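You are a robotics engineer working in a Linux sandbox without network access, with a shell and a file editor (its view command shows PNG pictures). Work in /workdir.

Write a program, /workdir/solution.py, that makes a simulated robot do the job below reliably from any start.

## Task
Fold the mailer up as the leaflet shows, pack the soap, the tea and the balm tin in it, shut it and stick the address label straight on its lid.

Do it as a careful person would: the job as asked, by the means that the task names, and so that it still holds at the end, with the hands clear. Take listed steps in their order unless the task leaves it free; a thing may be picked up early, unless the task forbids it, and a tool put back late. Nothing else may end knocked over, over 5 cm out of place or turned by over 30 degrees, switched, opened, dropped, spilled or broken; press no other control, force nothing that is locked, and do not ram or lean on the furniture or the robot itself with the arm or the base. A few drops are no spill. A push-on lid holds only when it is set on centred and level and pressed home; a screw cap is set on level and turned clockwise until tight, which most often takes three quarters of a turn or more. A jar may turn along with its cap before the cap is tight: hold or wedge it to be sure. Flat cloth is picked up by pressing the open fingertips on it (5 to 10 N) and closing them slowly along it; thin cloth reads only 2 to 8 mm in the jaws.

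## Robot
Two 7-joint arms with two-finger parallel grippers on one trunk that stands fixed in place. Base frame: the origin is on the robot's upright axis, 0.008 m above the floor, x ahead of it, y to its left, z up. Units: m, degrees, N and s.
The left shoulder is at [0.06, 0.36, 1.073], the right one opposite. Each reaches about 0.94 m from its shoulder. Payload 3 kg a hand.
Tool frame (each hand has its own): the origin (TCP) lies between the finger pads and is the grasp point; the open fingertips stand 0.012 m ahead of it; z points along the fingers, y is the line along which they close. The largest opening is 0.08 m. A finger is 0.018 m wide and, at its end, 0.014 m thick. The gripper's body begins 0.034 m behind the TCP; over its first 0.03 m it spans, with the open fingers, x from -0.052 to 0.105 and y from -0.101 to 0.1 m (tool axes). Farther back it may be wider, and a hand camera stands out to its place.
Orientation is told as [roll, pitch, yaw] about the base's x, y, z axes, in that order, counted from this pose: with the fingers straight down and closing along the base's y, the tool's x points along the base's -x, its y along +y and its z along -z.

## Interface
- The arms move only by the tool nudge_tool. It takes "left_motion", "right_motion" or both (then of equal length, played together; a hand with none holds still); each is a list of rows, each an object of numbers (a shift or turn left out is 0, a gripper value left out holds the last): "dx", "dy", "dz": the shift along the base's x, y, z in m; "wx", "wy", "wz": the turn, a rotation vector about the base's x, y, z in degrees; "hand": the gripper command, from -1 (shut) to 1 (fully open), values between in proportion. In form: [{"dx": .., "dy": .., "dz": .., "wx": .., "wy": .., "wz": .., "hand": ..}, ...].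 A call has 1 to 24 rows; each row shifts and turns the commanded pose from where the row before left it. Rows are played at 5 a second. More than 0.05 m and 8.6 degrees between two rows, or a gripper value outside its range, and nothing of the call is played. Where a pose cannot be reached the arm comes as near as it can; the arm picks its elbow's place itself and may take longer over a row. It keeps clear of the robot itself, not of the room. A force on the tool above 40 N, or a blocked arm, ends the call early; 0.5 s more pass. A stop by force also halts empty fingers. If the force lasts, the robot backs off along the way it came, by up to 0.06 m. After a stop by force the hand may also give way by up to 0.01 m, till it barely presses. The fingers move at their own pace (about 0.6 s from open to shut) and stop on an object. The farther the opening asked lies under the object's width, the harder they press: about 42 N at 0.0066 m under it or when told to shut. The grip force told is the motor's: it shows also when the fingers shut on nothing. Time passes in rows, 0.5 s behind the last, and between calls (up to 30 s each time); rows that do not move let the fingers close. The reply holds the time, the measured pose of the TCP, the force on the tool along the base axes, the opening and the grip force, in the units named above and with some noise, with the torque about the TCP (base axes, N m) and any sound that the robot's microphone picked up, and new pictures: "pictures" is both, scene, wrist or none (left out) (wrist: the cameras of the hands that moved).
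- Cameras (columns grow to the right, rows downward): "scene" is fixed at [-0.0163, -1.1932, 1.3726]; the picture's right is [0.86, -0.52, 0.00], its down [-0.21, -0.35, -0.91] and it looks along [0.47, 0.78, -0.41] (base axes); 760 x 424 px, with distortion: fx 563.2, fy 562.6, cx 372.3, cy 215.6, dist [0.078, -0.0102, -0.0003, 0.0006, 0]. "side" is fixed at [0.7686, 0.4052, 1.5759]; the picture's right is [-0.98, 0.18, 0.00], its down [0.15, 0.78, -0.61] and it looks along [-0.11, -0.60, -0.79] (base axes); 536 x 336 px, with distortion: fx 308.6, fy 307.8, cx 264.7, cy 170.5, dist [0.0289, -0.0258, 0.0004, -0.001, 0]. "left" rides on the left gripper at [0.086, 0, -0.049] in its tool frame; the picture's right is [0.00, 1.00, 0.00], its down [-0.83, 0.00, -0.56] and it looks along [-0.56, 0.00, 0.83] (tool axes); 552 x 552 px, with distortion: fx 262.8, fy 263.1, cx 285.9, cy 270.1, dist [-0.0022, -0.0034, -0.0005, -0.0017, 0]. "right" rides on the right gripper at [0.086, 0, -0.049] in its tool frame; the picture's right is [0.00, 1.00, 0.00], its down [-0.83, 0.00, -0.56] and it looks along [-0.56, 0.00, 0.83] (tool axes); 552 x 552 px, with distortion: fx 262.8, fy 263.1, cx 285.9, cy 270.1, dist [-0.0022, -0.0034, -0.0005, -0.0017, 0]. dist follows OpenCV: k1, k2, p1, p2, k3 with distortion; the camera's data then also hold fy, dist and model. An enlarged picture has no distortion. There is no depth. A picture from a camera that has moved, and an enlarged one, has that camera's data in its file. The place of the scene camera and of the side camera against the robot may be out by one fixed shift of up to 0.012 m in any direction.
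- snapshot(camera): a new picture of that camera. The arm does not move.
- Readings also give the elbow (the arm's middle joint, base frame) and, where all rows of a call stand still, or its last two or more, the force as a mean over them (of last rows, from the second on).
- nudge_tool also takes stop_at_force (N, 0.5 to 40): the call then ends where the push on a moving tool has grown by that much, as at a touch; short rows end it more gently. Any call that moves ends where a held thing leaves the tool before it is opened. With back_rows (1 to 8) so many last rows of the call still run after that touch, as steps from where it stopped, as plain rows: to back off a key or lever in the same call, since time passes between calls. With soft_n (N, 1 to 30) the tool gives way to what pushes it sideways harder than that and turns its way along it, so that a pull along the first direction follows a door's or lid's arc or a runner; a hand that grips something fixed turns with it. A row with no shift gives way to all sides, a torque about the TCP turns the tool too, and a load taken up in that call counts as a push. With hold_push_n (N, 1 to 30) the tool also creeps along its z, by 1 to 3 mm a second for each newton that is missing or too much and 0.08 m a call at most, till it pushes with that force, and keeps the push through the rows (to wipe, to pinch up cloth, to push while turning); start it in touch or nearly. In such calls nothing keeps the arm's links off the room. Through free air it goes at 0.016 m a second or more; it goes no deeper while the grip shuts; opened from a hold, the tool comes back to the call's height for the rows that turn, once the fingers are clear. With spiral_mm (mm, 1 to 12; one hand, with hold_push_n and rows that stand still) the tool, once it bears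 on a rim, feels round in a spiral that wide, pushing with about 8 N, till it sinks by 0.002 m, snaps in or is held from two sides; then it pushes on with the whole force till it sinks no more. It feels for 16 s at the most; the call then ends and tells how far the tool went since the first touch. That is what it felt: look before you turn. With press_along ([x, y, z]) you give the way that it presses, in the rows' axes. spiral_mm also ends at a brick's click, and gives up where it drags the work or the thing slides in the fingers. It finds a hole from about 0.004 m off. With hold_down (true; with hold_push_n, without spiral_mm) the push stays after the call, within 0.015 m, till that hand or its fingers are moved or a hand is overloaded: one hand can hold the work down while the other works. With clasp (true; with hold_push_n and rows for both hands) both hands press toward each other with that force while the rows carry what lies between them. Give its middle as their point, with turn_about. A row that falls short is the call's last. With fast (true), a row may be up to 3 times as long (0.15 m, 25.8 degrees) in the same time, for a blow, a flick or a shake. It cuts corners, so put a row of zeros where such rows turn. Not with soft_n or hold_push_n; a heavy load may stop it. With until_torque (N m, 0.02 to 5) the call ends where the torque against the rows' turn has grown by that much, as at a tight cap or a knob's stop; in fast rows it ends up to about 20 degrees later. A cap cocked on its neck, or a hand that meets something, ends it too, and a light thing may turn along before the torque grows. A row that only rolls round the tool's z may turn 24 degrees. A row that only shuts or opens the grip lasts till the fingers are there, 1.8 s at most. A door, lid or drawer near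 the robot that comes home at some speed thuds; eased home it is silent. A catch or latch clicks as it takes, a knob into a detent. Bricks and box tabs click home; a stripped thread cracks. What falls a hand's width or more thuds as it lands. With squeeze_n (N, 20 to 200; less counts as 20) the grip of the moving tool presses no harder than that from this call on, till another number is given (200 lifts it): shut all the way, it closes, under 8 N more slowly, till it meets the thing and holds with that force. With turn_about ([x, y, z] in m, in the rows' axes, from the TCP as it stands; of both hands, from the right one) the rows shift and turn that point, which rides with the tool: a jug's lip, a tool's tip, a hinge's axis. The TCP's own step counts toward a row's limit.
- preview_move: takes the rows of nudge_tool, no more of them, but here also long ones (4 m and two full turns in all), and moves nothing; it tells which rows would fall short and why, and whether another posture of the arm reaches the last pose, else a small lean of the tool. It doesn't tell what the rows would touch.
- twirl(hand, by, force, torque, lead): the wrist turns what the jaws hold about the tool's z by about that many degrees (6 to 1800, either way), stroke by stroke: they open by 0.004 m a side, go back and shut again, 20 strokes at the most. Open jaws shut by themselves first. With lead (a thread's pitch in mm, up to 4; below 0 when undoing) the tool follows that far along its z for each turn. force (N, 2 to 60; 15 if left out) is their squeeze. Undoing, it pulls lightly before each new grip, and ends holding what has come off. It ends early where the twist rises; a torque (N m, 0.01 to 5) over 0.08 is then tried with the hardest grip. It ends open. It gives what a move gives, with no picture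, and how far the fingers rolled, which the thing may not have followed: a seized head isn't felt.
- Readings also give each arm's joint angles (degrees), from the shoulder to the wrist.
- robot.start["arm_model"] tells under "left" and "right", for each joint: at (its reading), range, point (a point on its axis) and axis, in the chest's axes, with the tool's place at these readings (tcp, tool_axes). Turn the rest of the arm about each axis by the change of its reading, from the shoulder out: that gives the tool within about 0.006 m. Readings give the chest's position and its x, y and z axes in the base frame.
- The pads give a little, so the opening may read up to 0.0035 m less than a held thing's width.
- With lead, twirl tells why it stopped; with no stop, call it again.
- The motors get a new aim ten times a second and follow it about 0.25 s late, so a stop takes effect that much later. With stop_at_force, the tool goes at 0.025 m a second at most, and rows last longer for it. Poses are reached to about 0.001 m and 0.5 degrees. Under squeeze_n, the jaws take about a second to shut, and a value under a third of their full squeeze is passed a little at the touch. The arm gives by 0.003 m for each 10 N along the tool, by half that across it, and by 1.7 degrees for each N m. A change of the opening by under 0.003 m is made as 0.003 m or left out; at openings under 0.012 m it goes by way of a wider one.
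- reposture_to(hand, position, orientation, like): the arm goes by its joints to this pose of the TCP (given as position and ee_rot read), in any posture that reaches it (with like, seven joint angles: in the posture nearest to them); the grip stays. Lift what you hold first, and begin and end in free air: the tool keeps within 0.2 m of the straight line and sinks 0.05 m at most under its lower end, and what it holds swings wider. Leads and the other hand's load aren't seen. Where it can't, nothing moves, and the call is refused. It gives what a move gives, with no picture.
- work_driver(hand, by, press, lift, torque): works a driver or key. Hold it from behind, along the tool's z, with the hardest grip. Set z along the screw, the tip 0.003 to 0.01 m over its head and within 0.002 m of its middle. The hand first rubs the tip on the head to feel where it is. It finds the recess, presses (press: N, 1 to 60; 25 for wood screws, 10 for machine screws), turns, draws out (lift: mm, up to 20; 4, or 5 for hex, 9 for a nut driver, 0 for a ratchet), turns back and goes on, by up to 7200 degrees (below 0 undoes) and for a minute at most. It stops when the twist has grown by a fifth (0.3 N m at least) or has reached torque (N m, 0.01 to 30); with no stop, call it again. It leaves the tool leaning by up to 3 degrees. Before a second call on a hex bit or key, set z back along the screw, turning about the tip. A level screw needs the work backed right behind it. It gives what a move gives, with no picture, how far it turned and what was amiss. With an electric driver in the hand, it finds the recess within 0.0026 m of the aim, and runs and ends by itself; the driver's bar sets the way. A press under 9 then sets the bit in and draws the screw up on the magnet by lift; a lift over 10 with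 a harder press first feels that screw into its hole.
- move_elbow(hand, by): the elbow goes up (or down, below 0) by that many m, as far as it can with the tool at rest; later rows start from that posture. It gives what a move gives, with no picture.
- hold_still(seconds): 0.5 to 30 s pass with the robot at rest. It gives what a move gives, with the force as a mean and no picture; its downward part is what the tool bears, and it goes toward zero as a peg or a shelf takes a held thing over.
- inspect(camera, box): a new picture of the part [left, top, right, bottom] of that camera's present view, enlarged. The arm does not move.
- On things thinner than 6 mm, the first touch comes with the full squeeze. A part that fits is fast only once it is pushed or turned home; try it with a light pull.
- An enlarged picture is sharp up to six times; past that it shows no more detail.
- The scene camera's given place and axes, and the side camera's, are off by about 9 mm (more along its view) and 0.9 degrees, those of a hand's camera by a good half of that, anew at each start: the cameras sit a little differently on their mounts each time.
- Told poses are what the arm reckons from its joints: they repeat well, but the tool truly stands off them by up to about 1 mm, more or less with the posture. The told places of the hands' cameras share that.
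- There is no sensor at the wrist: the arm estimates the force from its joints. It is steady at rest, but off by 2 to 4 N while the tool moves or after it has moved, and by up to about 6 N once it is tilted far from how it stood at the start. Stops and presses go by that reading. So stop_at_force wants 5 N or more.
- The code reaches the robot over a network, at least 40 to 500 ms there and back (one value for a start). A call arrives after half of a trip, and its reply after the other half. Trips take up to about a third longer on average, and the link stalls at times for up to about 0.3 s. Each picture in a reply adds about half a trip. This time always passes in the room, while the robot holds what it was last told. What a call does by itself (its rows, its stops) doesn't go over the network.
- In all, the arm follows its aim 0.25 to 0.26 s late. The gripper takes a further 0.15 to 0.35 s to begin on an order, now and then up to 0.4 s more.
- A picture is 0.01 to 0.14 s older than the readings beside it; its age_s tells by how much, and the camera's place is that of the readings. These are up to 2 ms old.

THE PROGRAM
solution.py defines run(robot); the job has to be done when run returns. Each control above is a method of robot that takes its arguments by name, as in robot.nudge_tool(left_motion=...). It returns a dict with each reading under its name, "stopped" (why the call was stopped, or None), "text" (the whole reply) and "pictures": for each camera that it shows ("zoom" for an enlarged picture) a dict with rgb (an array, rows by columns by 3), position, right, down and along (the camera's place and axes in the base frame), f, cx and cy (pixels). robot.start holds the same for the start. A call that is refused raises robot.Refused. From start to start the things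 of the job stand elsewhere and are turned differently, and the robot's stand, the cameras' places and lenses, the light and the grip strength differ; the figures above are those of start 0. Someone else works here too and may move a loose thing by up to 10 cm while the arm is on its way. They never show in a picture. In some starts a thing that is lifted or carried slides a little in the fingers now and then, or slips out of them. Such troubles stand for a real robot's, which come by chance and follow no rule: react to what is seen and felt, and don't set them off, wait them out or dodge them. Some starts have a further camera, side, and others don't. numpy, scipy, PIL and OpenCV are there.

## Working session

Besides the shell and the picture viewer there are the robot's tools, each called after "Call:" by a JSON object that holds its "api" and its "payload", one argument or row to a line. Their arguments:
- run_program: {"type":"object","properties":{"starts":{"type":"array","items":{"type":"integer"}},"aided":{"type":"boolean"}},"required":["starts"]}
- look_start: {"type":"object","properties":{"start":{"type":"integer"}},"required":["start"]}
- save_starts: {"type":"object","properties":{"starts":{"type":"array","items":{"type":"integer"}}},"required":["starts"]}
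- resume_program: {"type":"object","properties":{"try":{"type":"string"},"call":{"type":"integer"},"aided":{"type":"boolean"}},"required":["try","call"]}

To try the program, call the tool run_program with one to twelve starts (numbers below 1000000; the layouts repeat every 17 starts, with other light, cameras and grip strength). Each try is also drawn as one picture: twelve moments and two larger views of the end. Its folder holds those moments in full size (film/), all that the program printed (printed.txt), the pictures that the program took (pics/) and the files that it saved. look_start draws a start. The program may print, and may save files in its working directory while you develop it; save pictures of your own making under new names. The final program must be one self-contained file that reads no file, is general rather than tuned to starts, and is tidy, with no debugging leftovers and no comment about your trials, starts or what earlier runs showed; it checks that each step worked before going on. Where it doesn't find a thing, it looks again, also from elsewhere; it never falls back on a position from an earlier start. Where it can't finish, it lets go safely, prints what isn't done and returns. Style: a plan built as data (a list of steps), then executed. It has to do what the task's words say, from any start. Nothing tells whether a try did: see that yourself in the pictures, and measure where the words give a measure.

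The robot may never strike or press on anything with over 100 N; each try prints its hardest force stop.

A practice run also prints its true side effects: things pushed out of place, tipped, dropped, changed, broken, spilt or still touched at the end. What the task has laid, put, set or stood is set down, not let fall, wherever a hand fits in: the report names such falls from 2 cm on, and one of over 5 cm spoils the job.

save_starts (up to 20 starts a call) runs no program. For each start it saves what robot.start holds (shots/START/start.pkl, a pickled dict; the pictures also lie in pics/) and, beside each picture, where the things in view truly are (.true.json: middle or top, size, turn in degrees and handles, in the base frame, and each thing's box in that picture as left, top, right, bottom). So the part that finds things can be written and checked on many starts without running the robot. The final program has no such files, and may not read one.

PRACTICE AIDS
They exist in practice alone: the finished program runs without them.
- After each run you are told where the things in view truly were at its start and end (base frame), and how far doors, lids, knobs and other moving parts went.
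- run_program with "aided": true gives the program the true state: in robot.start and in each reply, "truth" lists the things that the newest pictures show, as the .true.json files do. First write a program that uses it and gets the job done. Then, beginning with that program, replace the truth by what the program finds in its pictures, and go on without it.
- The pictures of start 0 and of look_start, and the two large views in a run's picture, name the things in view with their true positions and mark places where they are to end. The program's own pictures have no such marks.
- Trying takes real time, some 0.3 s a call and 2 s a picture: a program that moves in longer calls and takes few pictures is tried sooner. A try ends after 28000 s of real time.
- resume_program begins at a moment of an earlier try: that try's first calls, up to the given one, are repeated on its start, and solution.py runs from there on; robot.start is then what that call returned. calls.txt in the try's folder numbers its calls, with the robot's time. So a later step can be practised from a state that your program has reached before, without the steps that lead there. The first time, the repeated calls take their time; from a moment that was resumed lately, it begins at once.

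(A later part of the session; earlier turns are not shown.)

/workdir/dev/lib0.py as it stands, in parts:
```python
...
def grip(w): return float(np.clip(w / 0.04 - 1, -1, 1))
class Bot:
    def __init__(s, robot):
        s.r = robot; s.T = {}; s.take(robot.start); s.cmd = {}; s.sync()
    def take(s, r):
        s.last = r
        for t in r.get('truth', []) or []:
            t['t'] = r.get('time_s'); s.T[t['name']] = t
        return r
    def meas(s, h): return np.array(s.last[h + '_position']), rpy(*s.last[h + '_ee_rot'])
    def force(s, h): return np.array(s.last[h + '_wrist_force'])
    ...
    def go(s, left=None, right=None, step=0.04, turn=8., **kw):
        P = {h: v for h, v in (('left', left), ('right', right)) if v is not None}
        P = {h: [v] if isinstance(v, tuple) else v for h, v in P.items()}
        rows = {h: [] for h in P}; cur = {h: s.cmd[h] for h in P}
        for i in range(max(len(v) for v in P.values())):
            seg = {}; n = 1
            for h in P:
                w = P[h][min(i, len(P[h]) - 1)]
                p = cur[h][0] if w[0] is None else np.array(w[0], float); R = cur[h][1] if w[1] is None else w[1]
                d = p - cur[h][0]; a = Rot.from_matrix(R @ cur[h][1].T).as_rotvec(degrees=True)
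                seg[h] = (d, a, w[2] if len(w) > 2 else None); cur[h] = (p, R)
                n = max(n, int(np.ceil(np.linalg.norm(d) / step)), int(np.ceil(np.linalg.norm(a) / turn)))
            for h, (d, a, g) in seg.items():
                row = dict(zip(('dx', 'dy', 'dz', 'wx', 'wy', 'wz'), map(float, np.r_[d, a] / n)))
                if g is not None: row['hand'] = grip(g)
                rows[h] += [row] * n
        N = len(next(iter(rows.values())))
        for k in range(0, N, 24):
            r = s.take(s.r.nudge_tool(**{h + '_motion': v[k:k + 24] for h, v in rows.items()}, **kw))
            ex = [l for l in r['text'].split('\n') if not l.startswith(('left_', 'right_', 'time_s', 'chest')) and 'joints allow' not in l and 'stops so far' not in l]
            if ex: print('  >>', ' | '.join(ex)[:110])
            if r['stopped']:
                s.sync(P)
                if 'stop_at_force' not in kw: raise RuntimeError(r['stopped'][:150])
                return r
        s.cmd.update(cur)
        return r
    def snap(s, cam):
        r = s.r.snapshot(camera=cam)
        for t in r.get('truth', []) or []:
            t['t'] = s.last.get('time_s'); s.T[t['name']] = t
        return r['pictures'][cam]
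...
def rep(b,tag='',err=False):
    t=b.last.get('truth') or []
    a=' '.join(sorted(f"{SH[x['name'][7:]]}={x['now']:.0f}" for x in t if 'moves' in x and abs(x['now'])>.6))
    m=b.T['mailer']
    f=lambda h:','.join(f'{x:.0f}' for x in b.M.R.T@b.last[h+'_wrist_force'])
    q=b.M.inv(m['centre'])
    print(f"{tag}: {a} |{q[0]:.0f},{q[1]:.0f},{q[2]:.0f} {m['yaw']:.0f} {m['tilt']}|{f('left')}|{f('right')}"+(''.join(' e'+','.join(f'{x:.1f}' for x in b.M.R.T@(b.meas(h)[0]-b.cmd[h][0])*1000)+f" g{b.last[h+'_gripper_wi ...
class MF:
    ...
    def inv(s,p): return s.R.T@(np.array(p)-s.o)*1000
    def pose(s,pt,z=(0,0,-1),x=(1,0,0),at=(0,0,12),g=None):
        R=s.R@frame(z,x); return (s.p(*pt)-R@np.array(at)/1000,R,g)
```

```bash
cd /workdir; cat dev/lib0.py - > solution.py <<'E'
def run(robot):
    b=Bot(robot)
    M=b.M=MF([.606,-.031],-90.7,.7463)
    L=lambda *p,**k:M.pose(p,x=(-1,0,0),**k)
    Rr=lambda *p,**k:M.pose(p,x=(1,0,0),**k)
    b.go(left=L(0,0,150,g=0.0),right=Rr(180,-200,150,g=0))
    b.go(left=L(0,0,8))
    b.go(left=L(0,0,0),step=.002)
    b.go(left=L(0,-85,0),step=.01)
    b.go(left=L(0,-85,20))
    m=b.T['mailer']; M=b.M=MF(m['centre'],m['yaw'],.7463)
    b.go(left=[L(-60,0,20,g=.06),L(-60,0,8)],step=.01);b.go(left=L(-60,0,-7),step=.002)
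    def arc(a,r,t=20):
        a=np.radians(a);t=np.radians(t); return Rr(80,-52.5-r*np.cos(a),1.5+r*np.sin(a),at=(0,-14,12),z=(0,np.sin(t),-np.cos(t)))
    b.go(right=[arc(0,75),arc(-8,70),arc(-10,44)],step=.02); rep(b,'under',1)
    for a in range(0,45,5):
        b.go(right=arc(a,44-a*.2)); rep(b,f'{a}',1)
    b.go(right=[arc(20,45),arc(0,50)]); rep(b,'off',1)
    if b.T['mailer front wall']['now']<5: return
    m=b.T['mailer']; M=b.M=MF(m['centre'],m['yaw'],.7463)
    Lh=lambda *p:M.pose(p,x=(-1,0,0),z=(0,-.36,-1),at=(0,14,12),g=0)
    b.go(left=[L(-60,0,10),Lh(-60,35,10)],turn=4); b.go(left=Lh(-60,35,-7),step=.002)
    for top in (70,90,110,130,150):
        b.go(right=[arc(a,38) for a in range(20,top+1,5)]); rep(b,f'to {top}',1)
        b.go(right=[arc(a,40) for a in range(top,11,-5)]); rep(b,f'back')
        if top==90:
          b.take(robot.hold_still(seconds=20)); rep(b,'wait')
          b.go(right=[arc(a,38) for a in range(20,top+1,5)]); b.take(robot.hold_still(seconds=20)); rep(b,f'held {top}')
          b.go(right=[arc(a,40) for a in range(top,11,-10)]); rep(b,f'back')
    b.take(robot.hold_still(seconds=30)); rep(b,'wait')
E
```

```text
(no output)
```

Call:
{"api": "run_program", "payload": {
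  "starts": [1],
  "aided": true
}}

```text
start 1: the program ran to its end; ended at 159 s after 37 calls; force stops 0; side effects: order box is still touched; picture: runs/018_start1/film.png
truly, at the start (base frame, m): mailer middle [0.606, -0.031, 0.748], turned -91.0 degrees; soap middle [0.709, 0.263, 0.757], turned -150.0 degrees; mailer inside top [0.61, -0.031, 0.749], turned -91.0 degrees; tea middle [0.624, 0.271, 0.757], turned -8.0 degrees; balm tin middle [0.58, -0.352, 0.757], turned -156.0 degrees; address label middle [0.864, -0.393, 0.821], turned -107.0 degrees; mailer right inner wall middle [0.604, -0.223, 0.748], turned to 0.0 degrees (shut 90.0, open 0.0); mailer right wall top middle [0.604, -0.193, 0.748], turned to 0.0 degrees (shut 90.0, open 0.0); mailer right outer wall middle [0.605, -0.162, 0.748], turned to -0.0 degrees (shut 90.0, open 0.0); mailer right front ear middle [0.526, -0.153, 0.748], turned to -0.0 degrees (shut 90.0, open 0.0); mailer left inner wall middle [0.608, 0.161, 0.748], turned to 0.0 degrees (shut 90.0, open 0.0); mailer left wall top middle [0.608, 0.131, 0.748], turned to 0.0 degrees (shut 90.0, open 0.0); mailer right back ear middle [0.683, -0.155, 0.748], turned to 0.0 degrees (shut 90.0, open 0.0); mailer left back ear middle [0.686, 0.091, 0.748], turned to 0.0 degrees (shut 90.0, open 0.0); mailer left outer wall middle [0.608, 0.1, 0.748], turned to -0.0 degrees (shut 90.0, open 0.0); mailer left lid wing middle [0.767, 0.079, 0.748], turned to 0.0 degrees (shut 90.0, open 0.0)
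truly, at the end (base frame, m): mailer middle [0.575, -0.035, 0.748], turned -70.0 degrees; soap middle [0.709, 0.263, 0.757], turned -150.0 degrees; mailer inside top [0.579, -0.033, 0.749], turned -70.0 degrees; tea middle [0.624, 0.271, 0.757], turned -8.0 degrees; balm tin middle [0.58, -0.352, 0.757], turned -156.0 degrees; address label middle [0.864, -0.393, 0.821], turned -107.0 degrees; mailer left outer wall middle [0.53, 0.088, 0.748], turned to 0.2 degrees (shut 90.0, open 0.0); mailer front wall middle [0.502, -0.061, 0.757], turned to 19.9 degrees (shut 90.0, open 0.0); mailer left back ear middle [0.607, 0.108, 0.748], turned to 0.0 degrees (shut 90.0, open 0.0); mailer back wall middle [0.651, -0.007, 0.748], turned to 0.0 degrees (shut 90.0, open 0.0); mailer left wall top middle [0.52, 0.117, 0.748], turned to -0.0 degrees (shut 90.0, open 0.0); mailer left front ear middle [0.461, 0.054, 0.757], turned to 0.0 degrees (shut 90.0, open 0.0); mailer right front ear middle [0.545, -0.176, 0.757], turned to 0.0 degrees (shut 90.0, open 0.0); mailer left inner wall middle [0.509, 0.146, 0.748], turned to -0.0 degrees (shut 90.0, open 0.0); mailer left lid wing middle [0.686, 0.125, 0.748], turned to 0.0 degrees (shut 90.0, open 0.0); mailer lid middle [0.724, 0.02, 0.748], turned to -0.0 degrees (shut 90.0, open 0.0)
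truly, parts that move: mailer right inner wall turns from 90 (shut) to 0 (open) degrees: 0 at the start, 0 to 0 on the way, 0 at the end; mailer right wall top turns from 90 (shut) to 0 (open) degrees: 0 at the start, 0 to 0 on the way, 0 at the end; mailer right outer wall turns from 90 (shut) to 0 (open) degrees: -0 at the start, -0 to 0.2 on the way, 0 at the end; mailer right front ear turns from 90 (shut) to 0 (open) degrees: -0 at the start, -0 to -0 on the way, 0 at the end; mailer left inner wall turns from 90 (shut) to 0 (open) degrees: 0 at the start, 0 to 0 on the way, -0 at the end; mailer left wall top turns from 90 (shut) to 0 (open) degrees: 0 at the start, 0 to 0 on the way, -0 at the end; mailer right back ear turns from 90 (shut) to 0 (open) degrees: 0 at the start, 0 to 0 on the way, 0 at the end; mailer left back ear turns from 90 (shut) to 0 (open) degrees: 0 at the start, 0 to 0 on the way, 0 at the end
under:  |-1,3,2 -90 0|-4,-1,22|1,-6,-4 e0.0,3.2,9.8 g60.2 e1.3,-1.9,-0.7 g0.0
0: F=7 |-1,4,2 -90 0|-4,-0,22|-0,-4,-6 e0.0,3.2,9.8 g60.2 e1.3,-1.0,-1.6 g0.0
5: F=11 |-1,4,2 -90 0|-3,-0,22|-0,-5,-7 e0.0,3.3,9.8 g60.2 e1.2,-1.4,-1.9 g0.0
10: F=14 |-0,4,2 -89 0|-3,-0,22|1,-6,-8 e0.1,3.4,9.8 g60.2 e1.6,-1.5,-2.0 g0.0
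15: F=17 |-0,4,2 -89 0|-3,1,22|2,-8,-9 e0.2,3.7,9.8 g60.2 e2.0,-1.6,-2.9 g0.0
20: F=21 |-0,5,2 -89 0|-3,1,21|2,-9,-8 e0.1,4.0,10.0 g60.2 e2.2,-1.8,-2.3 g0.0
25: F=24 |-0,5,2 -89 0|-2,2,21|3,-9,-7 e0.1,4.2,10.0 g60.2 e2.2,-2.2,-2.3 g0.0
30: F=27 |-1,6,2 -88 0|-2,2,21|2,-8,-7 e0.0,4.4,10.0 g59.4 e2.3,-1.9,-2.0 g0.0
35: F=30 |-1,7,2 -88 0|-2,2,20|3,-10,-7 e0.1,4.6,10.1 g59.4 e2.3,-2.0,-2.3 g0.0
40: F=32 |-1,8,2 -88 0|-2,3,20|4,-11,-3 e0.0,4.7,10.1 g59.4 e2.4,-2.4,-1.8 g0.0
off: F=12 |-1,8,2 -88 0|-2,3,20|-5,-3,-3 e0.1,4.7,10.1 g59.4 e-0.2,0.1,-0.3 g0.0
to 70: F=52 |1,10,2 -83 0|-3,5,16|2,-8,-1 e-0.5,5.7,8.0 g0.0 e1.2,-1.7,-0.3 g0.0
back: F=24 |1,10,2 -83 0|-3,4,16|-3,0,-2
to 90: F=59 |2,14,2 -80 0|-2,7,15|-0,-8,-2 e-0.1,7.0,8.4 g0.0 e0.4,-1.7,-0.4 g0.0
back: F=28 |2,13,2 -80 0|-2,4,16|-4,-1,-3
wait: F=28 |2,13,2 -80 0|-2,4,16|-3,-1,-3
held 90: F=28 |3,13,2 -80 0|-2,3,16|-2,-3,-3
back: F=28 |3,13,2 -80 0|-2,3,16|-3,-1,-1
to 110: F=38 |3,27,2 -73 0|-6,9,15|3,-14,8 e-2.3,7.2,8.1 g0.0 e0.6,-3.7,1.4 g0.0
back: F=28 |4,25,2 -72 0|-4,5,16|-1,-3,-2
to 130: F=18 |4,29,2 -70 0|-4,6,16|-3,-4,0 e-1.5,6.5,7.9 g0.0 e-0.4,-1.2,-1.2 g0.0
back: F=20 |4,29,2 -70 0|-4,4,17|-1,-2,-4
to 150: F=9 |4,29,2 -70 0|-4,4,17|-1,-4,0 e-1.1,5.7,8.2 g0.0 e-0.9,-1.5,-0.8 g0.0
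back: F=20 |4,28,2 -70 0|-3,4,17|-3,-3,-1
wait: F=20 |5,28,2 -70 0|-3,3,17|-3,-3,-1
```

```bash
cd /workdir; cat dev/lib0.py - > solution.py <<'E'
def run(robot):
    b=Bot(robot)
    M=b.M=MF([.647,-.155],-1,.7318)
    L=lambda *p,**k:M.pose(p,x=(0,1,0),z=(0,-.55,-1),at=(8,0,12),**k)
    def arc(a,r,t=0,dz=0):
        a=np.radians(a);t=np.radians(t); return M.pose((-15,-52.5-r*np.cos(a)-1.5*np.sin(a),dz+1.5-1.5*np.cos(a)+r*np.sin(a)),x=(0,-1,0),at=(-9,0,12),z=(0,np.sin(t),-np.cos(t)),g=.07)
    b.go(left=L(15,38,150,g=0.08),right=arc(0,60,dz=150))
    b.go(left=L(15,38,8),right=arc(0,60,dz=8))
    b.go(left=L(15,38,-8),right=arc(0,58),step=.002); rep(b,'press L',1)
    b.go(right=[arc(0,43)],step=.003); rep(b,f'push',1)
    b.go(right=[arc(a,43-a*.2) for a in (5,10)]); rep(b,'10',1)
    b.go(right=[arc(a,43-a*.2,(a-10)) for a in (15,20)]); rep(b,'20',1)
    b.go(right=[arc(a,39,(a-10)) for a in (25,30,35)]); rep(b,'35',1)
    if b.T['mailer front wall']['now']<15: return
    for top in (70,90,110,130,150,170,180):
        b.go(right=[arc(a,40,25) for a in range(40,top+1,5)]); rep(b,f'to {top}',1)
        b.go(right=[arc(a,42,25) for a in range(top,24,-10)]); rep(b,f'back')
    b.take(robot.hold_still(seconds=30)); rep(b,'wait')
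E
```

```text
(no output)
```

Call:
{"api": "run_program", "payload": {
  "starts": [15],
  "aided": true
}}

```text
start 15: the program crashed; ended at 11 s after 5 calls; force stops 1, the hardest at 40 N; side effects: order box is still touched; picture: runs/019_start15/film.png
truly, at the start (base frame, m): mailer middle [0.647, -0.155, 0.733], turned -1.0 degrees; soap middle [0.563, 0.153, 0.743], turned -77.0 degrees; mailer inside top [0.648, -0.151, 0.735], turned -1.0 degrees; tea middle [0.764, 0.209, 0.743], turned -60.0 degrees; balm tin middle [0.639, -0.331, 0.742], turned 17.0 degrees; address label middle [0.814, -0.453, 0.807], turned -118.0 degrees; mailer left front ear middle [0.524, -0.232, 0.733], turned to -0.0 degrees (shut 90.0, open 0.0); mailer left inner wall middle [0.455, -0.153, 0.733], turned to -0.0 degrees (shut 90.0, open 0.0); mailer left wall top middle [0.486, -0.153, 0.733], turned to -0.0 degrees (shut 90.0, open 0.0); mailer left outer wall middle [0.516, -0.153, 0.733], turned to -0.0 degrees (shut 90.0, open 0.0); mailer left lid wing middle [0.538, 0.005, 0.733], turned to 0.0 degrees (shut 90.0, open 0.0); mailer left back ear middle [0.526, -0.075, 0.733], turned to 0.0 degrees (shut 90.0, open 0.0); mailer front wall middle [0.646, -0.235, 0.733], turned to -0.0 degrees (shut 90.0, open 0.0); mailer tuck flap middle [0.651, 0.078, 0.733], turned to -0.0 degrees (shut 90.0, open 0.0); mailer lid middle [0.65, 0.003, 0.733], turned to -0.0 degrees (shut 90.0, open 0.0); mailer back wall middle [0.649, -0.075, 0.733], turned to -0.0 degrees (shut 90.0, open 0.0)
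truly, at the end (base frame, m): mailer middle [0.649, -0.148, 0.733], turned -2.0 degrees; soap middle [0.563, 0.153, 0.743], turned -77.0 degrees; mailer inside top [0.649, -0.144, 0.735], turned -2.0 degrees; tea middle [0.764, 0.209, 0.743], turned -60.0 degrees; balm tin middle [0.639, -0.331, 0.742], turned 17.0 degrees; address label middle [0.814, -0.453, 0.807], turned -118.0 degrees; mailer front wall middle [0.647, -0.228, 0.734], turned to 1.0 degrees (shut 90.0, open 0.0); mailer back wall middle [0.652, -0.068, 0.733], turned to 0.0 degrees (shut 90.0, open 0.0); mailer left front ear middle [0.524, -0.222, 0.734], turned to 0.0 degrees (shut 90.0, open 0.0); mailer right back ear middle [0.775, -0.073, 0.733], turned to 0.0 degrees (shut 90.0, open 0.0); mailer right outer wall middle [0.78, -0.152, 0.733], turned to 0.0 degrees (shut 90.0, open 0.0); mailer lid middle [0.655, 0.01, 0.733], turned to -0.0 degrees (shut 90.0, open 0.0); mailer right front ear middle [0.769, -0.231, 0.734], turned to 0.0 degrees (shut 90.0, open 0.0); mailer left back ear middle [0.529, -0.065, 0.733], turned to 0.0 degrees (shut 90.0, open 0.0); mailer right wall top middle [0.811, -0.153, 0.733], turned to 0.0 degrees (shut 90.0, open 0.0); mailer left outer wall middle [0.518, -0.144, 0.733], turned to 0.0 degrees (shut 90.0, open 0.0)
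truly, parts that move: mailer left front ear turns from 90 (shut) to 0 (open) degrees: -0 at the start, -0 to -0 on the way, 0 at the end; mailer left inner wall turns from 90 (shut) to 0 (open) degrees: -0 at the start, -0 to -0 on the way, -0 at the end; mailer left wall top turns from 90 (shut) to 0 (open) degrees: -0 at the start, -0 to -0 on the way, -0 at the end; mailer left outer wall turns from 90 (shut) to 0 (open) degrees: -0 at the start, -0 to -0 on the way, 0 at the end; mailer left lid wing turns from 90 (shut) to 0 (open) degrees: 0 at the start, 0 to 0 on the way, 0 at the end; mailer left back ear turns from 90 (shut) to 0 (open) degrees: 0 at the start, 0 to 0 on the way, 0 at the end; mailer front wall turns from 90 (shut) to 0 (open) degrees: -0 at the start, -0 to 1 on the way, 1 at the end; mailer tuck flap turns from 90 (shut) to 0 (open) degrees: -0 at the start, -0 to -0 on the way, -0 at the end
press L:  |1,0,1 -1 0|-6,4,22|-0,-0,2 e0.9,-0.9,11.4 g79.9 e0.5,-0.4,0.2 g69.9
push:  |2,4,1 -1 0|-2,7,21|-1,-13,3 e3.0,1.9,11.6 g79.9 e0.6,-6.9,0.0 g69.9
  >> stopped in row 2 (left hand): the force on the tool passed its limit at 40 N (the readings are from after the 
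Traceback (most recent call last):
  File "solution.py", line 89, in run
    b.go(right=[arc(a,43-a*.2) for a in (5,10)]); rep(b,'10',1)
    ~~~~^^^^^^^^^^^^^^^^^^^^^^^^^^^^^^^^^^^^^^^^
  File "solution.py", line 46, in go
    if 'stop_at_force' not in kw: raise RuntimeError(r['stopped'][:150])
                                  ^^^^^^^^^^^^^^^^^^^^^^^^^^^^^^^^^^^^^^
RuntimeError: stopped in row 2 (left hand): the force on the tool passed its limit at 40 N (the readings are from after the stop); the commanded pose is now the mea
```

```bash
cd /workdir; cat dev/lib0.py - > solution.py <<'E'
def run(robot):
    b=Bot(robot)
    M=b.M=MF([.606,-.031],-90.7,.7463)
    L=lambda *p,**k:M.pose(p,x=(-1,0,0),z=(.2,0,-1),at=(8,0,12),**k)
    def arc(a,r,dz=0):
        a=np.radians(a); return M.pose((100+r*np.cos(a)+1.5*np.sin(a),-74,dz+1.5-1.5*np.cos(a)+r*np.sin(a)),x=(1,0,0),at=(-9,0,12),g=0)
    b.go(left=L(-80,-50,150,g=0.06),right=arc(0,55,dz=150))
    b.go(left=L(-80,-50,8),right=arc(0,55,dz=8))
    b.go(left=L(-80,-50,-3),right=arc(0,52),step=.002); rep(b,'press L',1)
    b.go(right=[arc(0,43)],step=.003); rep(b,f'push',1)
    b.go(right=[arc(a,43-a*.15) for a in (5,10,15,20,25,30,35,40,45)]); rep(b,'45',1)
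    for top in (70,90,90,110,130,150,165,180,180):
        b.go(right=[arc(a,37) for a in range(30,top+1,5)]); rep(b,f'to {top}',1)
        b.go(right=[arc(a,37) for a in range(top,19,-10)]); rep(b,f'back')
    b.take(robot.hold_still(seconds=30)); rep(b,'wait')
    def arc2(a,r,dz=0):
        a=np.radians(a); return M.pose((100+r*np.cos(a),-74,dz+3+r*np.sin(a)),x=(1,0,0),at=(9,0,12),g=0)
    b.go(right=[arc(20,37,60),arc2(140,37,60),arc2(140,37)])
    for lo in (80,70,60,40,20,5):
        b.go(right=[arc2(a,37) for a in range(130,lo-1,-5)]); rep(b,f'rev {lo}')
        b.go(right=[arc2(a,37) for a in range(lo,131,10)]); rep(b,f'back')
E
```

```text
(no output)
```

Call:
{"api": "run_program", "payload": {
  "starts": [1],
  "aided": true
}}

```text
start 1: the program ran to its end; ended at 163 s after 42 calls; force stops 0; side effects: order box is still touched; order box front is still touched; picture: runs/020_start1/film.png
truly, at the start (base frame, m): mailer middle [0.606, -0.031, 0.748], turned -91.0 degrees; soap middle [0.709, 0.263, 0.757], turned -150.0 degrees; mailer inside top [0.61, -0.031, 0.749], turned -91.0 degrees; tea middle [0.624, 0.271, 0.757], turned -8.0 degrees; balm tin middle [0.58, -0.352, 0.757], turned -156.0 degrees; address label middle [0.864, -0.393, 0.821], turned -107.0 degrees; mailer right inner wall middle [0.604, -0.223, 0.748], turned to 0.0 degrees (shut 90.0, open 0.0); mailer right wall top middle [0.604, -0.193, 0.748], turned to 0.0 degrees (shut 90.0, open 0.0); mailer right outer wall middle [0.605, -0.162, 0.748], turned to -0.0 degrees (shut 90.0, open 0.0); mailer right front ear middle [0.526, -0.153, 0.748], turned to -0.0 degrees (shut 90.0, open 0.0); mailer left inner wall middle [0.608, 0.161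, 0.748], turned to 0.0 degrees (shut 90.0, open 0.0); mailer left wall top middle [0.608, 0.131, 0.748], turned to 0.0 degrees (shut 90.0, open 0.0); mailer right back ear middle [0.683, -0.155, 0.748], turned to 0.0 degrees (shut 90.0, open 0.0); mailer left back ear middle [0.686, 0.091, 0.748], turned to 0.0 degrees (shut 90.0, open 0.0); mailer left outer wall middle [0.608, 0.1, 0.748], turned to -0.0 degrees (shut 90.0, open 0.0); mailer left lid wing middle [0.767, 0.079, 0.748], turned to 0.0 degrees (shut 90.0, open 0.0)
truly, at the end (base frame, m): mailer middle [0.608, -0.03, 0.748], turned -91.0 degrees; soap middle [0.709, 0.263, 0.757], turned -150.0 degrees; mailer inside top [0.612, -0.031, 0.749], turned -91.0 degrees; tea middle [0.624, 0.271, 0.757], turned -8.0 degrees; balm tin middle [0.58, -0.352, 0.757], turned -156.0 degrees; address label middle [0.864, -0.393, 0.821], turned -107.0 degrees; mailer left front ear middle [0.531, 0.093, 0.748], turned to 0.0 degrees (shut 90.0, open 0.0); mailer right front ear middle [0.527, -0.152, 0.748], turned to 0.5 degrees (shut 90.0, open 0.0); mailer left outer wall middle [0.61, 0.101, 0.748], turned to 0.0 degrees (shut 90.0, open 0.0); mailer front wall middle [0.528, -0.029, 0.748], turned to -0.0 degrees (shut 90.0, open 0.0); mailer left wall top middle [0.61, 0.131, 0.748], turned to -0.0 degrees (shut 90.0, open 0.0); mailer right outer wall middle [0.606, -0.161, 0.748], turned to -0.0 degrees (shut 90.0, open 0.0); mailer right wall top middle [0.605, -0.192, 0.748], turned to 0.0 degrees (shut 90.0, open 0.0); mailer left inner wall middle [0.611, 0.162, 0.748], turned to 0.0 degrees (shut 90.0, open 0.0); mailer left back ear middle [0.688, 0.091, 0.748], turned to 0.0 degrees (shut 90.0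, open 0.0); mailer right inner wall middle [0.605, -0.223, 0.748], turned to 0.0 degrees (shut 90.0, open 0.0)
truly, parts that move: mailer right inner wall turns from 90 (shut) to 0 (open) degrees: 0 at the start, 0 to 0 on the way, 0 at the end; mailer right wall top turns from 90 (shut) to 0 (open) degrees: 0 at the start, 0 to 0 on the way, 0 at the end; mailer right outer wall turns from 90 (shut) to 0 (open) degrees: -0 at the start, -0 to -0 on the way, -0 at the end; mailer right front ear turns from 90 (shut) to 0 (open) degrees: -0 at the start, -0 to 0.5 on the way, 0.5 at the end; mailer left inner wall turns from 90 (shut) to 0 (open) degrees: 0 at the start, 0 to 0 on the way, 0 at the end; mailer left wall top turns from 90 (shut) to 0 (open) degrees: 0 at the start, 0 to 0 on the way, -0 at the end; mailer right back ear turns from 90 (shut) to 0 (open) degrees: 0 at the start, 0 to 0 on the way, 0 at the end; mailer left back ear turns from 90 (shut) to 0 (open) degrees: 0 at the start, 0 to 0 on the way, 0 at the end
press L:  |0,0,2 -91 0|-3,-5,15|1,-2,-3 e-0.5,0.5,6.0 g59.7 e0.1,-0.8,0.1 g0.0
push:  |-1,1,2 -91 0|-4,-3,14|11,-2,2 e-1.6,1.5,6.0 g59.9 e4.1,0.0,0.2 g0.0
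45:  |-1,1,2 -91 0|-4,-2,14|-1,-2,-2 e-1.7,1.9,6.0 g59.9 e0.4,-0.4,0.1 g0.0
to 70:  |-1,1,2 -91 0|-4,-2,14|-0,-3,-2 e-1.6,1.9,6.0 g59.9 e0.1,-0.5,0.3 g0.0
back:  |-1,2,2 -91 0|-4,-2,14|1,-0,-1
to 90:  |-1,2,2 -91 0|-4,-2,14|1,-2,-4 e-1.6,1.9,6.0 g59.9 e-0.3,-2.0,-0.4 g0.0
back:  |-1,2,2 -91 0|-4,-2,14|-0,-2,-2
to 90:  |-1,2,2 -91 0|-4,-2,14|0,-2,-4 e-1.5,2.0,6.0 g59.9 e-0.3,-2.1,0.4 g0.0
back:  |-1,2,2 -91 0|-4,-2,14|-1,-5,-2
to 110:  |-1,2,2 -91 0|-3,-2,14|-0,-1,-2 e-1.4,2.0,6.0 g59.9 e0.2,-2.2,0.4 g0.0
back:  |-1,2,2 -91 0|-4,-2,14|1,-1,-1
to 130:  |-1,2,2 -91 0|-3,-2,14|-1,-0,-2 e-1.4,2.0,6.0 g59.9 e-0.0,-3.2,0.3 g0.0
back:  |-1,2,2 -91 0|-3,-2,14|1,-3,-1
to 150:  |-1,2,2 -91 0|-3,-2,14|-0,-3,-3 e-1.3,2.0,6.0 g59.9 e0.9,-4.7,0.5 g0.0
back:  |-1,2,2 -91 0|-4,-2,14|0,-1,-3
to 165:  |-1,2,2 -91 0|-3,-2,14|1,-3,0 e-1.2,2.1,6.1 g59.9 e-0.1,-5.1,0.8 g0.0
back:  |-1,2,2 -91 0|-3,-2,14|1,-2,-2
to 180:  |-1,2,2 -91 0|-3,-2,14|1,-2,-1 e-1.2,2.1,6.1 g59.9 e0.2,-6.3,0.9 g0.0
back:  |-1,2,2 -91 0|-3,-2,14|-1,-4,-2
to 180:  |-1,2,2 -91 0|-3,-2,14|-2,-3,-2 e-1.1,2.1,6.1 g59.9 e0.4,-7.5,1.7 g0.0
back:  |-1,2,2 -91 0|-3,-2,14|0,-1,-1
wait:  |-1,2,2 -91 0|-2,-1,14|1,-2,-1
rev 80:  |-1,2,2 -91 0|-2,-2,14|0,-2,-3
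back:  |-1,2,2 -91 0|-2,-2,14|2,-2,-1
rev 70:  |-1,2,2 -91 0|-2,-2,14|0,-3,-2
back:  |-1,2,2 -91 0|-2,-2,14|0,-3,-2
rev 60:  |-1,2,2 -91 0|-2,-2,14|0,-3,-3
back:  |-1,2,2 -91 0|-2,-2,14|0,-1,-1
rev 40:  |-1,2,2 -91 0|-2,-2,14|-0,-2,-3
back:  |-1,2,2 -91 0|-2,-2,14|1,-2,-3
rev 20:  |-1,2,2 -91 0|-2,-2,14|-0,-3,-1
back:  |-1,2,2 -91 0|-1,-1,13|-0,-3,-1
rev 5:  |-1,2,2 -91 0|-2,-2,14|-1,-3,-1
back:  |-1,2,2 -91 0|-2,-1,14|0,-2,-1
```

```bash
cd /workdir; python3 - <<'E'
s=open('dev/lib0.py').read()
old=s[s.index("                row = dict(zip("):s.index("        N = len(next(")]
new='''                for k in range(n):
                    want = np.r_[d, a] / n + s.carry[h]; got = np.r_[np.round(want[:3], 4), np.round(want[3:], 1)]; s.carry[h] = want - got
                    row = dict(zip(('dx', 'dy', 'dz', 'wx', 'wy', 'wz'), map(float, got)))
                    if g is not None: row['hand'] = grip(g)
                    rows[h].append(row)
'''
s=s.replace(old,new).replace("s.r = robot; s.T = {};","s.r = robot; s.carry = {'left': 0, 'right': 0}; s.T = {};")
open('dev/lib0.py','w').write(s)
E
cat dev/lib0.py - > solution.py <<'E'
def run(robot):
    b=Bot(robot)
    M=b.M=MF([.606,-.031],-90.7,.7463)
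    L=lambda *p,**k:M.pose(p,x=(-1,0,0),z=(.2,0,-1),at=(8,0,12),**k)
    def arc(a,r,dz=0,face='x'):
        a=np.radians(a); x,at={'x':((1,0,0),(-9,0,12)),'c':((1,-1,0),(-8.5,13.5,12))}[face]
        return M.pose((100+r*np.cos(a)+1.5*np.sin(a),-74,dz+1.5-1.5*np.cos(a)+r*np.sin(a)),x=x,at=at,g=0)
    b.go(left=L(-80,-50,150,g=0.06),right=arc(0,55,dz=150))
    b.go(left=L(-80,-50,8),right=arc(0,55,dz=8))
    b.go(left=L(-80,-50,-3),right=arc(0,52),step=.002)
    ang=lambda:b.T['mailer right front ear']['now']
    for face,k in (('x',.0),('x',.15),('c',0),('c',.15)):
        b.go(right=[arc(0,55,25,face),arc(0,55,6,face)]);b.go(right=[arc(0,52,0,face),arc(0,43,0,face)],step=.003); o=[]
        for a in (4,8,12,16,20,25,30,40):
            b.go(right=arc(a,43-a*k,-a*.08,face)); f=M.R.T@b.force('right')
            o.append(f"{a}:{ang():.0f}/h{M.inv(b.meas('right')[0])[2]-12-47.3*np.sin(np.radians(ang())):.1f}/f{f[0]:.0f},{f[2]:.0f}")
            if ang()<a-8: break
        print(face,k,' '.join(o))
        if ang()>25: break
    else: return
    for top in (70,90,90,110,130,150,165,180,180):
        b.go(right=[arc(a,37) for a in range(30,top+1,5)]); a1=ang()
        b.go(right=[arc(a,37) for a in range(top,19,-10)]); rep(b,f'{top} {a1} ->',1)
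    b.take(robot.hold_still(seconds=30)); rep(b,'wait')
    def arc2(a,r,dz=0):
        a=np.radians(a); return M.pose((100+r*np.cos(a),-74,dz+3+r*np.sin(a)),x=(1,0,0),at=(9,0,12),g=0)
    b.go(right=[arc(20,37,60),arc2(140,37,60),arc2(140,37)])
    for lo in (80,70,60,40,20,5):
        b.go(right=[arc2(a,37) for a in range(130,lo-1,-5)]); a1=ang()
        b.go(right=[arc2(a,37) for a in range(lo,131,10)]); print('rev',a1,ang())
E
```

```text
(no output)
```

Call:
{"api": "run_program", "payload": {
  "starts": [1],
  "aided": true
}}

```text
start 1: the program ran to its end; ended at 183 s after 60 calls; force stops 0; side effects: order box is still touched; order box front is still touched; picture: runs/021_start1/film.png
truly, at the start (base frame, m): mailer middle [0.606, -0.031, 0.748], turned -91.0 degrees; soap middle [0.709, 0.263, 0.757], turned -150.0 degrees; mailer inside top [0.61, -0.031, 0.749], turned -91.0 degrees; tea middle [0.624, 0.271, 0.757], turned -8.0 degrees; balm tin middle [0.58, -0.352, 0.757], turned -156.0 degrees; address label middle [0.864, -0.393, 0.821], turned -107.0 degrees; mailer right inner wall middle [0.604, -0.223, 0.748], turned to 0.0 degrees (shut 90.0, open 0.0); mailer right wall top middle [0.604, -0.193, 0.748], turned to 0.0 degrees (shut 90.0, open 0.0); mailer right outer wall middle [0.605, -0.162, 0.748], turned to -0.0 degrees (shut 90.0, open 0.0); mailer right front ear middle [0.526, -0.153, 0.748], turned to -0.0 degrees (shut 90.0, open 0.0); mailer left inner wall middle [0.608, 0.161, 0.748], turned to 0.0 degrees (shut 90.0, open 0.0); mailer left wall top middle [0.608, 0.131, 0.748], turned to 0.0 degrees (shut 90.0, open 0.0); mailer right back ear middle [0.683, -0.155, 0.748], turned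 to 0.0 degrees (shut 90.0, open 0.0); mailer left back ear middle [0.686, 0.091, 0.748], turned to 0.0 degrees (shut 90.0, open 0.0); mailer left outer wall middle [0.608, 0.1, 0.748], turned to -0.0 degrees (shut 90.0, open 0.0); mailer left lid wing middle [0.767, 0.079, 0.748], turned to 0.0 degrees (shut 90.0, open 0.0)
truly, at the end (base frame, m): mailer middle [0.605, -0.03, 0.748], turned -93.0 degrees; soap middle [0.709, 0.263, 0.757], turned -150.0 degrees; mailer inside top [0.609, -0.031, 0.749], turned -93.0 degrees; tea middle [0.624, 0.271, 0.757], turned -8.0 degrees; balm tin middle [0.58, -0.352, 0.757], turned -156.0 degrees; address label middle [0.864, -0.393, 0.821], turned -107.0 degrees; mailer right front ear middle [0.521, -0.145, 0.761], turned to 35.6 degrees (shut 90.0, open 0.0); mailer left front ear middle [0.533, 0.096, 0.748], turned to 0.0 degrees (shut 90.0, open 0.0); mailer left outer wall middle [0.612, 0.1, 0.748], turned to 0.0 degrees (shut 90.0, open 0.0); mailer front wall middle [0.525, -0.026, 0.748], turned to -0.0 degrees (shut 90.0, open 0.0); mailer right outer wall middle [0.599, -0.161, 0.748], turned to -0.0 degrees (shut 90.0, open 0.0); mailer left wall top middle [0.613, 0.131, 0.748], turned to -0.0 degrees (shut 90.0, open 0.0); mailer right wall top middle [0.597, -0.192, 0.748], turned to -0.0 degrees (shut 90.0, open 0.0); mailer left inner wall middle [0.615, 0.162, 0.748], turned to 0.0 degrees (shut 90.0, open 0.0); mailer left back ear middle [0.69, 0.088, 0.748], turned to 0.0 degrees (shut 90.0, open 0.0); mailer right inner wall middle [0.595, -0.222, 0.748], turned to -0.0 degrees (shut 90.0, open 0.0)
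truly, parts that move: mailer right inner wall turns from 90 (shut) to 0 (open) degrees: 0 at the start, 0 to 0 on the way, -0 at the end; mailer right wall top turns from 90 (shut) to 0 (open) degrees: 0 at the start, 0 to 0 on the way, -0 at the end; mailer right outer wall turns from 90 (shut) to 0 (open) degrees: -0 at the start, -0 to -0 on the way, -0 at the end; mailer right front ear turns from 90 (shut) to 0 (open) degrees: -0 at the start, -0 to 172 on the way, 35.6 at the end; mailer left inner wall turns from 90 (shut) to 0 (open) degrees: 0 at the start, 0 to 0 on the way, 0 at the end; mailer left wall top turns from 90 (shut) to 0 (open) degrees: 0 at the start, 0 to 0 on the way, -0 at the end; mailer right back ear turns from 90 (shut) to 0 (open) degrees: 0 at the start, 0 to 0 on the way, 0 at the end; mailer left back ear turns from 90 (shut) to 0 (open) degrees: 0 at the start, 0 to 0 on the way, 0 at the end
x 0.0 4:2/h0.1/f9,-2 8:5/h1.0/f9,-2 12:0/h7.8/f-1,-2
x 0.15 4:2/h-0.2/f10,-2 8:5/h0.5/f10,-2 12:1/h7.6/f-0,-2
c 0 4:2/h-0.1/f8,-3 8:6/h-0.1/f7,-2 12:10/h-0.3/f7,-3 16:12/h-0.4/f7,-1 20:17/h-0.2/f6,-2 25:20/h-0.0/f7,-1 30:25/h-0.2/f8,0 40:34/h-0.1/f9,4
70 69.7 ->: RFe=32 |-2,-1,2 -93 0|-6,-0,14|5,-3,1 e-2.7,1.9,6.0 g59.9 e2.5,-0.4,0.6 g0.0
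90 85.8 ->: RFe=34 |-2,-1,2 -93 0|-5,-0,14|3,-2,-1 e-2.5,2.0,6.0 g59.9 e1.5,-0.2,0.4 g0.0
90 85.9 ->: RFe=45 |-1,-1,2 -93 0|-4,0,13|-1,-3,-1 e-2.3,2.0,6.0 g59.9 e-0.7,0.0,0.1 g0.0
110 104.8 ->: RFe=53 |-1,-1,2 -93 0|-4,-0,14|-1,-3,-2 e-2.2,2.0,6.0 g59.9 e-0.2,0.1,0.5 g0.0
130 126.1 ->: RFe=64 |-1,-1,2 -93 0|-5,-1,14|0,-2,-3 e-2.1,2.1,6.0 g59.9 e-0.3,0.2,0.3 g0.0
150 147.3 ->: RFe=78 |-1,-1,2 -93 0|-3,0,14|-1,-1,-0 e-1.8,2.0,6.1 g59.9 e-0.1,-0.6,-0.0 g0.0
165 163.6 ->: RFe=87 |-1,-1,2 -93 0|-4,-0,14|-0,-0,-2 e-1.7,2.0,6.1 g59.9 e0.2,-0.3,-0.1 g0.0
180 172.0 ->: RFe=95 |-1,-1,2 -93 0|-4,-0,14|1,-2,-2 e-1.6,2.0,6.1 g59.9 e-0.3,0.2,0.1 g0.0
180 172.0 ->: RFe=99 |-1,-1,2 -93 0|-3,0,14|0,-2,-2 e-1.6,2.0,6.1 g59.9 e0.2,0.3,-0.1 g0.0
wait: RFe=99 |-1,-1,2 -93 0|-3,1,13|0,-2,-2
rev 73.4 78.7
rev 64.5 78.7
rev 54.8 78.7
rev 36.5 68.1
rev 18.4 49.4
rev 4.5 35.6
```

```bash
cd /workdir
cat dev/lib0.py - > solution.py <<'E'
def run(robot):
    b=Bot(robot); m=b.T['mailer']
    M=b.M=MF(m['centre'],m['yaw'],(m['foot_top_z'][0]+m['centre'][2]-.0015)/2)
    L=lambda *p,**k:M.pose(p,x=(-1,0,0),z=(.2,0,-1),at=(8,0,12),**k)
    def arc(a,r,dz=0,face='x'):
        a=np.radians(a); x,at={'x':((1,0,0),(-9,0,12)),'c':((1,-.5,0),(-8.5,13.5,12))}[face]
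        return M.pose((100+r*np.cos(a)+1.5*np.sin(a),-74,dz+1.5-1.5*np.cos(a)+r*np.sin(a)),x=x,at=at,g=0)
    def arc2(a,r,dz=0):
        a=np.radians(a); return M.pose((100+r*np.cos(a),-74,dz+3+r*np.sin(a)),x=(1,0,0),at=(9,0,12),g=0)
    b.go(left=L(-80,-50,150,g=0.06),right=arc(0,55,150,'c'))
    b.go(left=L(-80,-50,8),right=arc(0,55,8,'c'))
    b.go(left=L(-80,-50,-3),right=arc(0,52,0,'c'),step=.002)
    ang=lambda:b.T['mailer right front ear']['now']
    b.go(right=arc(0,43,0,'c'),step=.003); b.snap('right')
    b.go(right=[arc(a,43,-a*.08,'c') for a in range(5,50,5)]); a1=ang()
    b.go(right=[arc(45,60,0,'c'),arc(5,60,0,'c'),arc(5,60)]); print(a1,ang())
    b.go(right=[arc(8,43),arc(30,40)])
    def fw(top):
        b.go(right=[arc(a,37) for a in range(20,top+1,10)]); a1=ang()
        b.go(right=[arc(a,37) for a in range(top,39,-10)]+[arc(10,55)]); print(a1,'->',ang())
    for top in (90,130,180): fw(top)
    b.go(right=[arc(10,55,60),arc2(140,37,60),arc2(140,37)])
    b.go(right=[arc2(a,37) for a in range(130,9,-10)]); a1=ang()
    b.go(right=[arc2(a,37) for a in range(10,101,10)]+[arc(90,70),arc(45,70),arc(10,60)]); print('rev',a1,ang())
    for top in (90,110,130,150,180,180,180,180): fw(top)
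E
```

```text
(no output)
```

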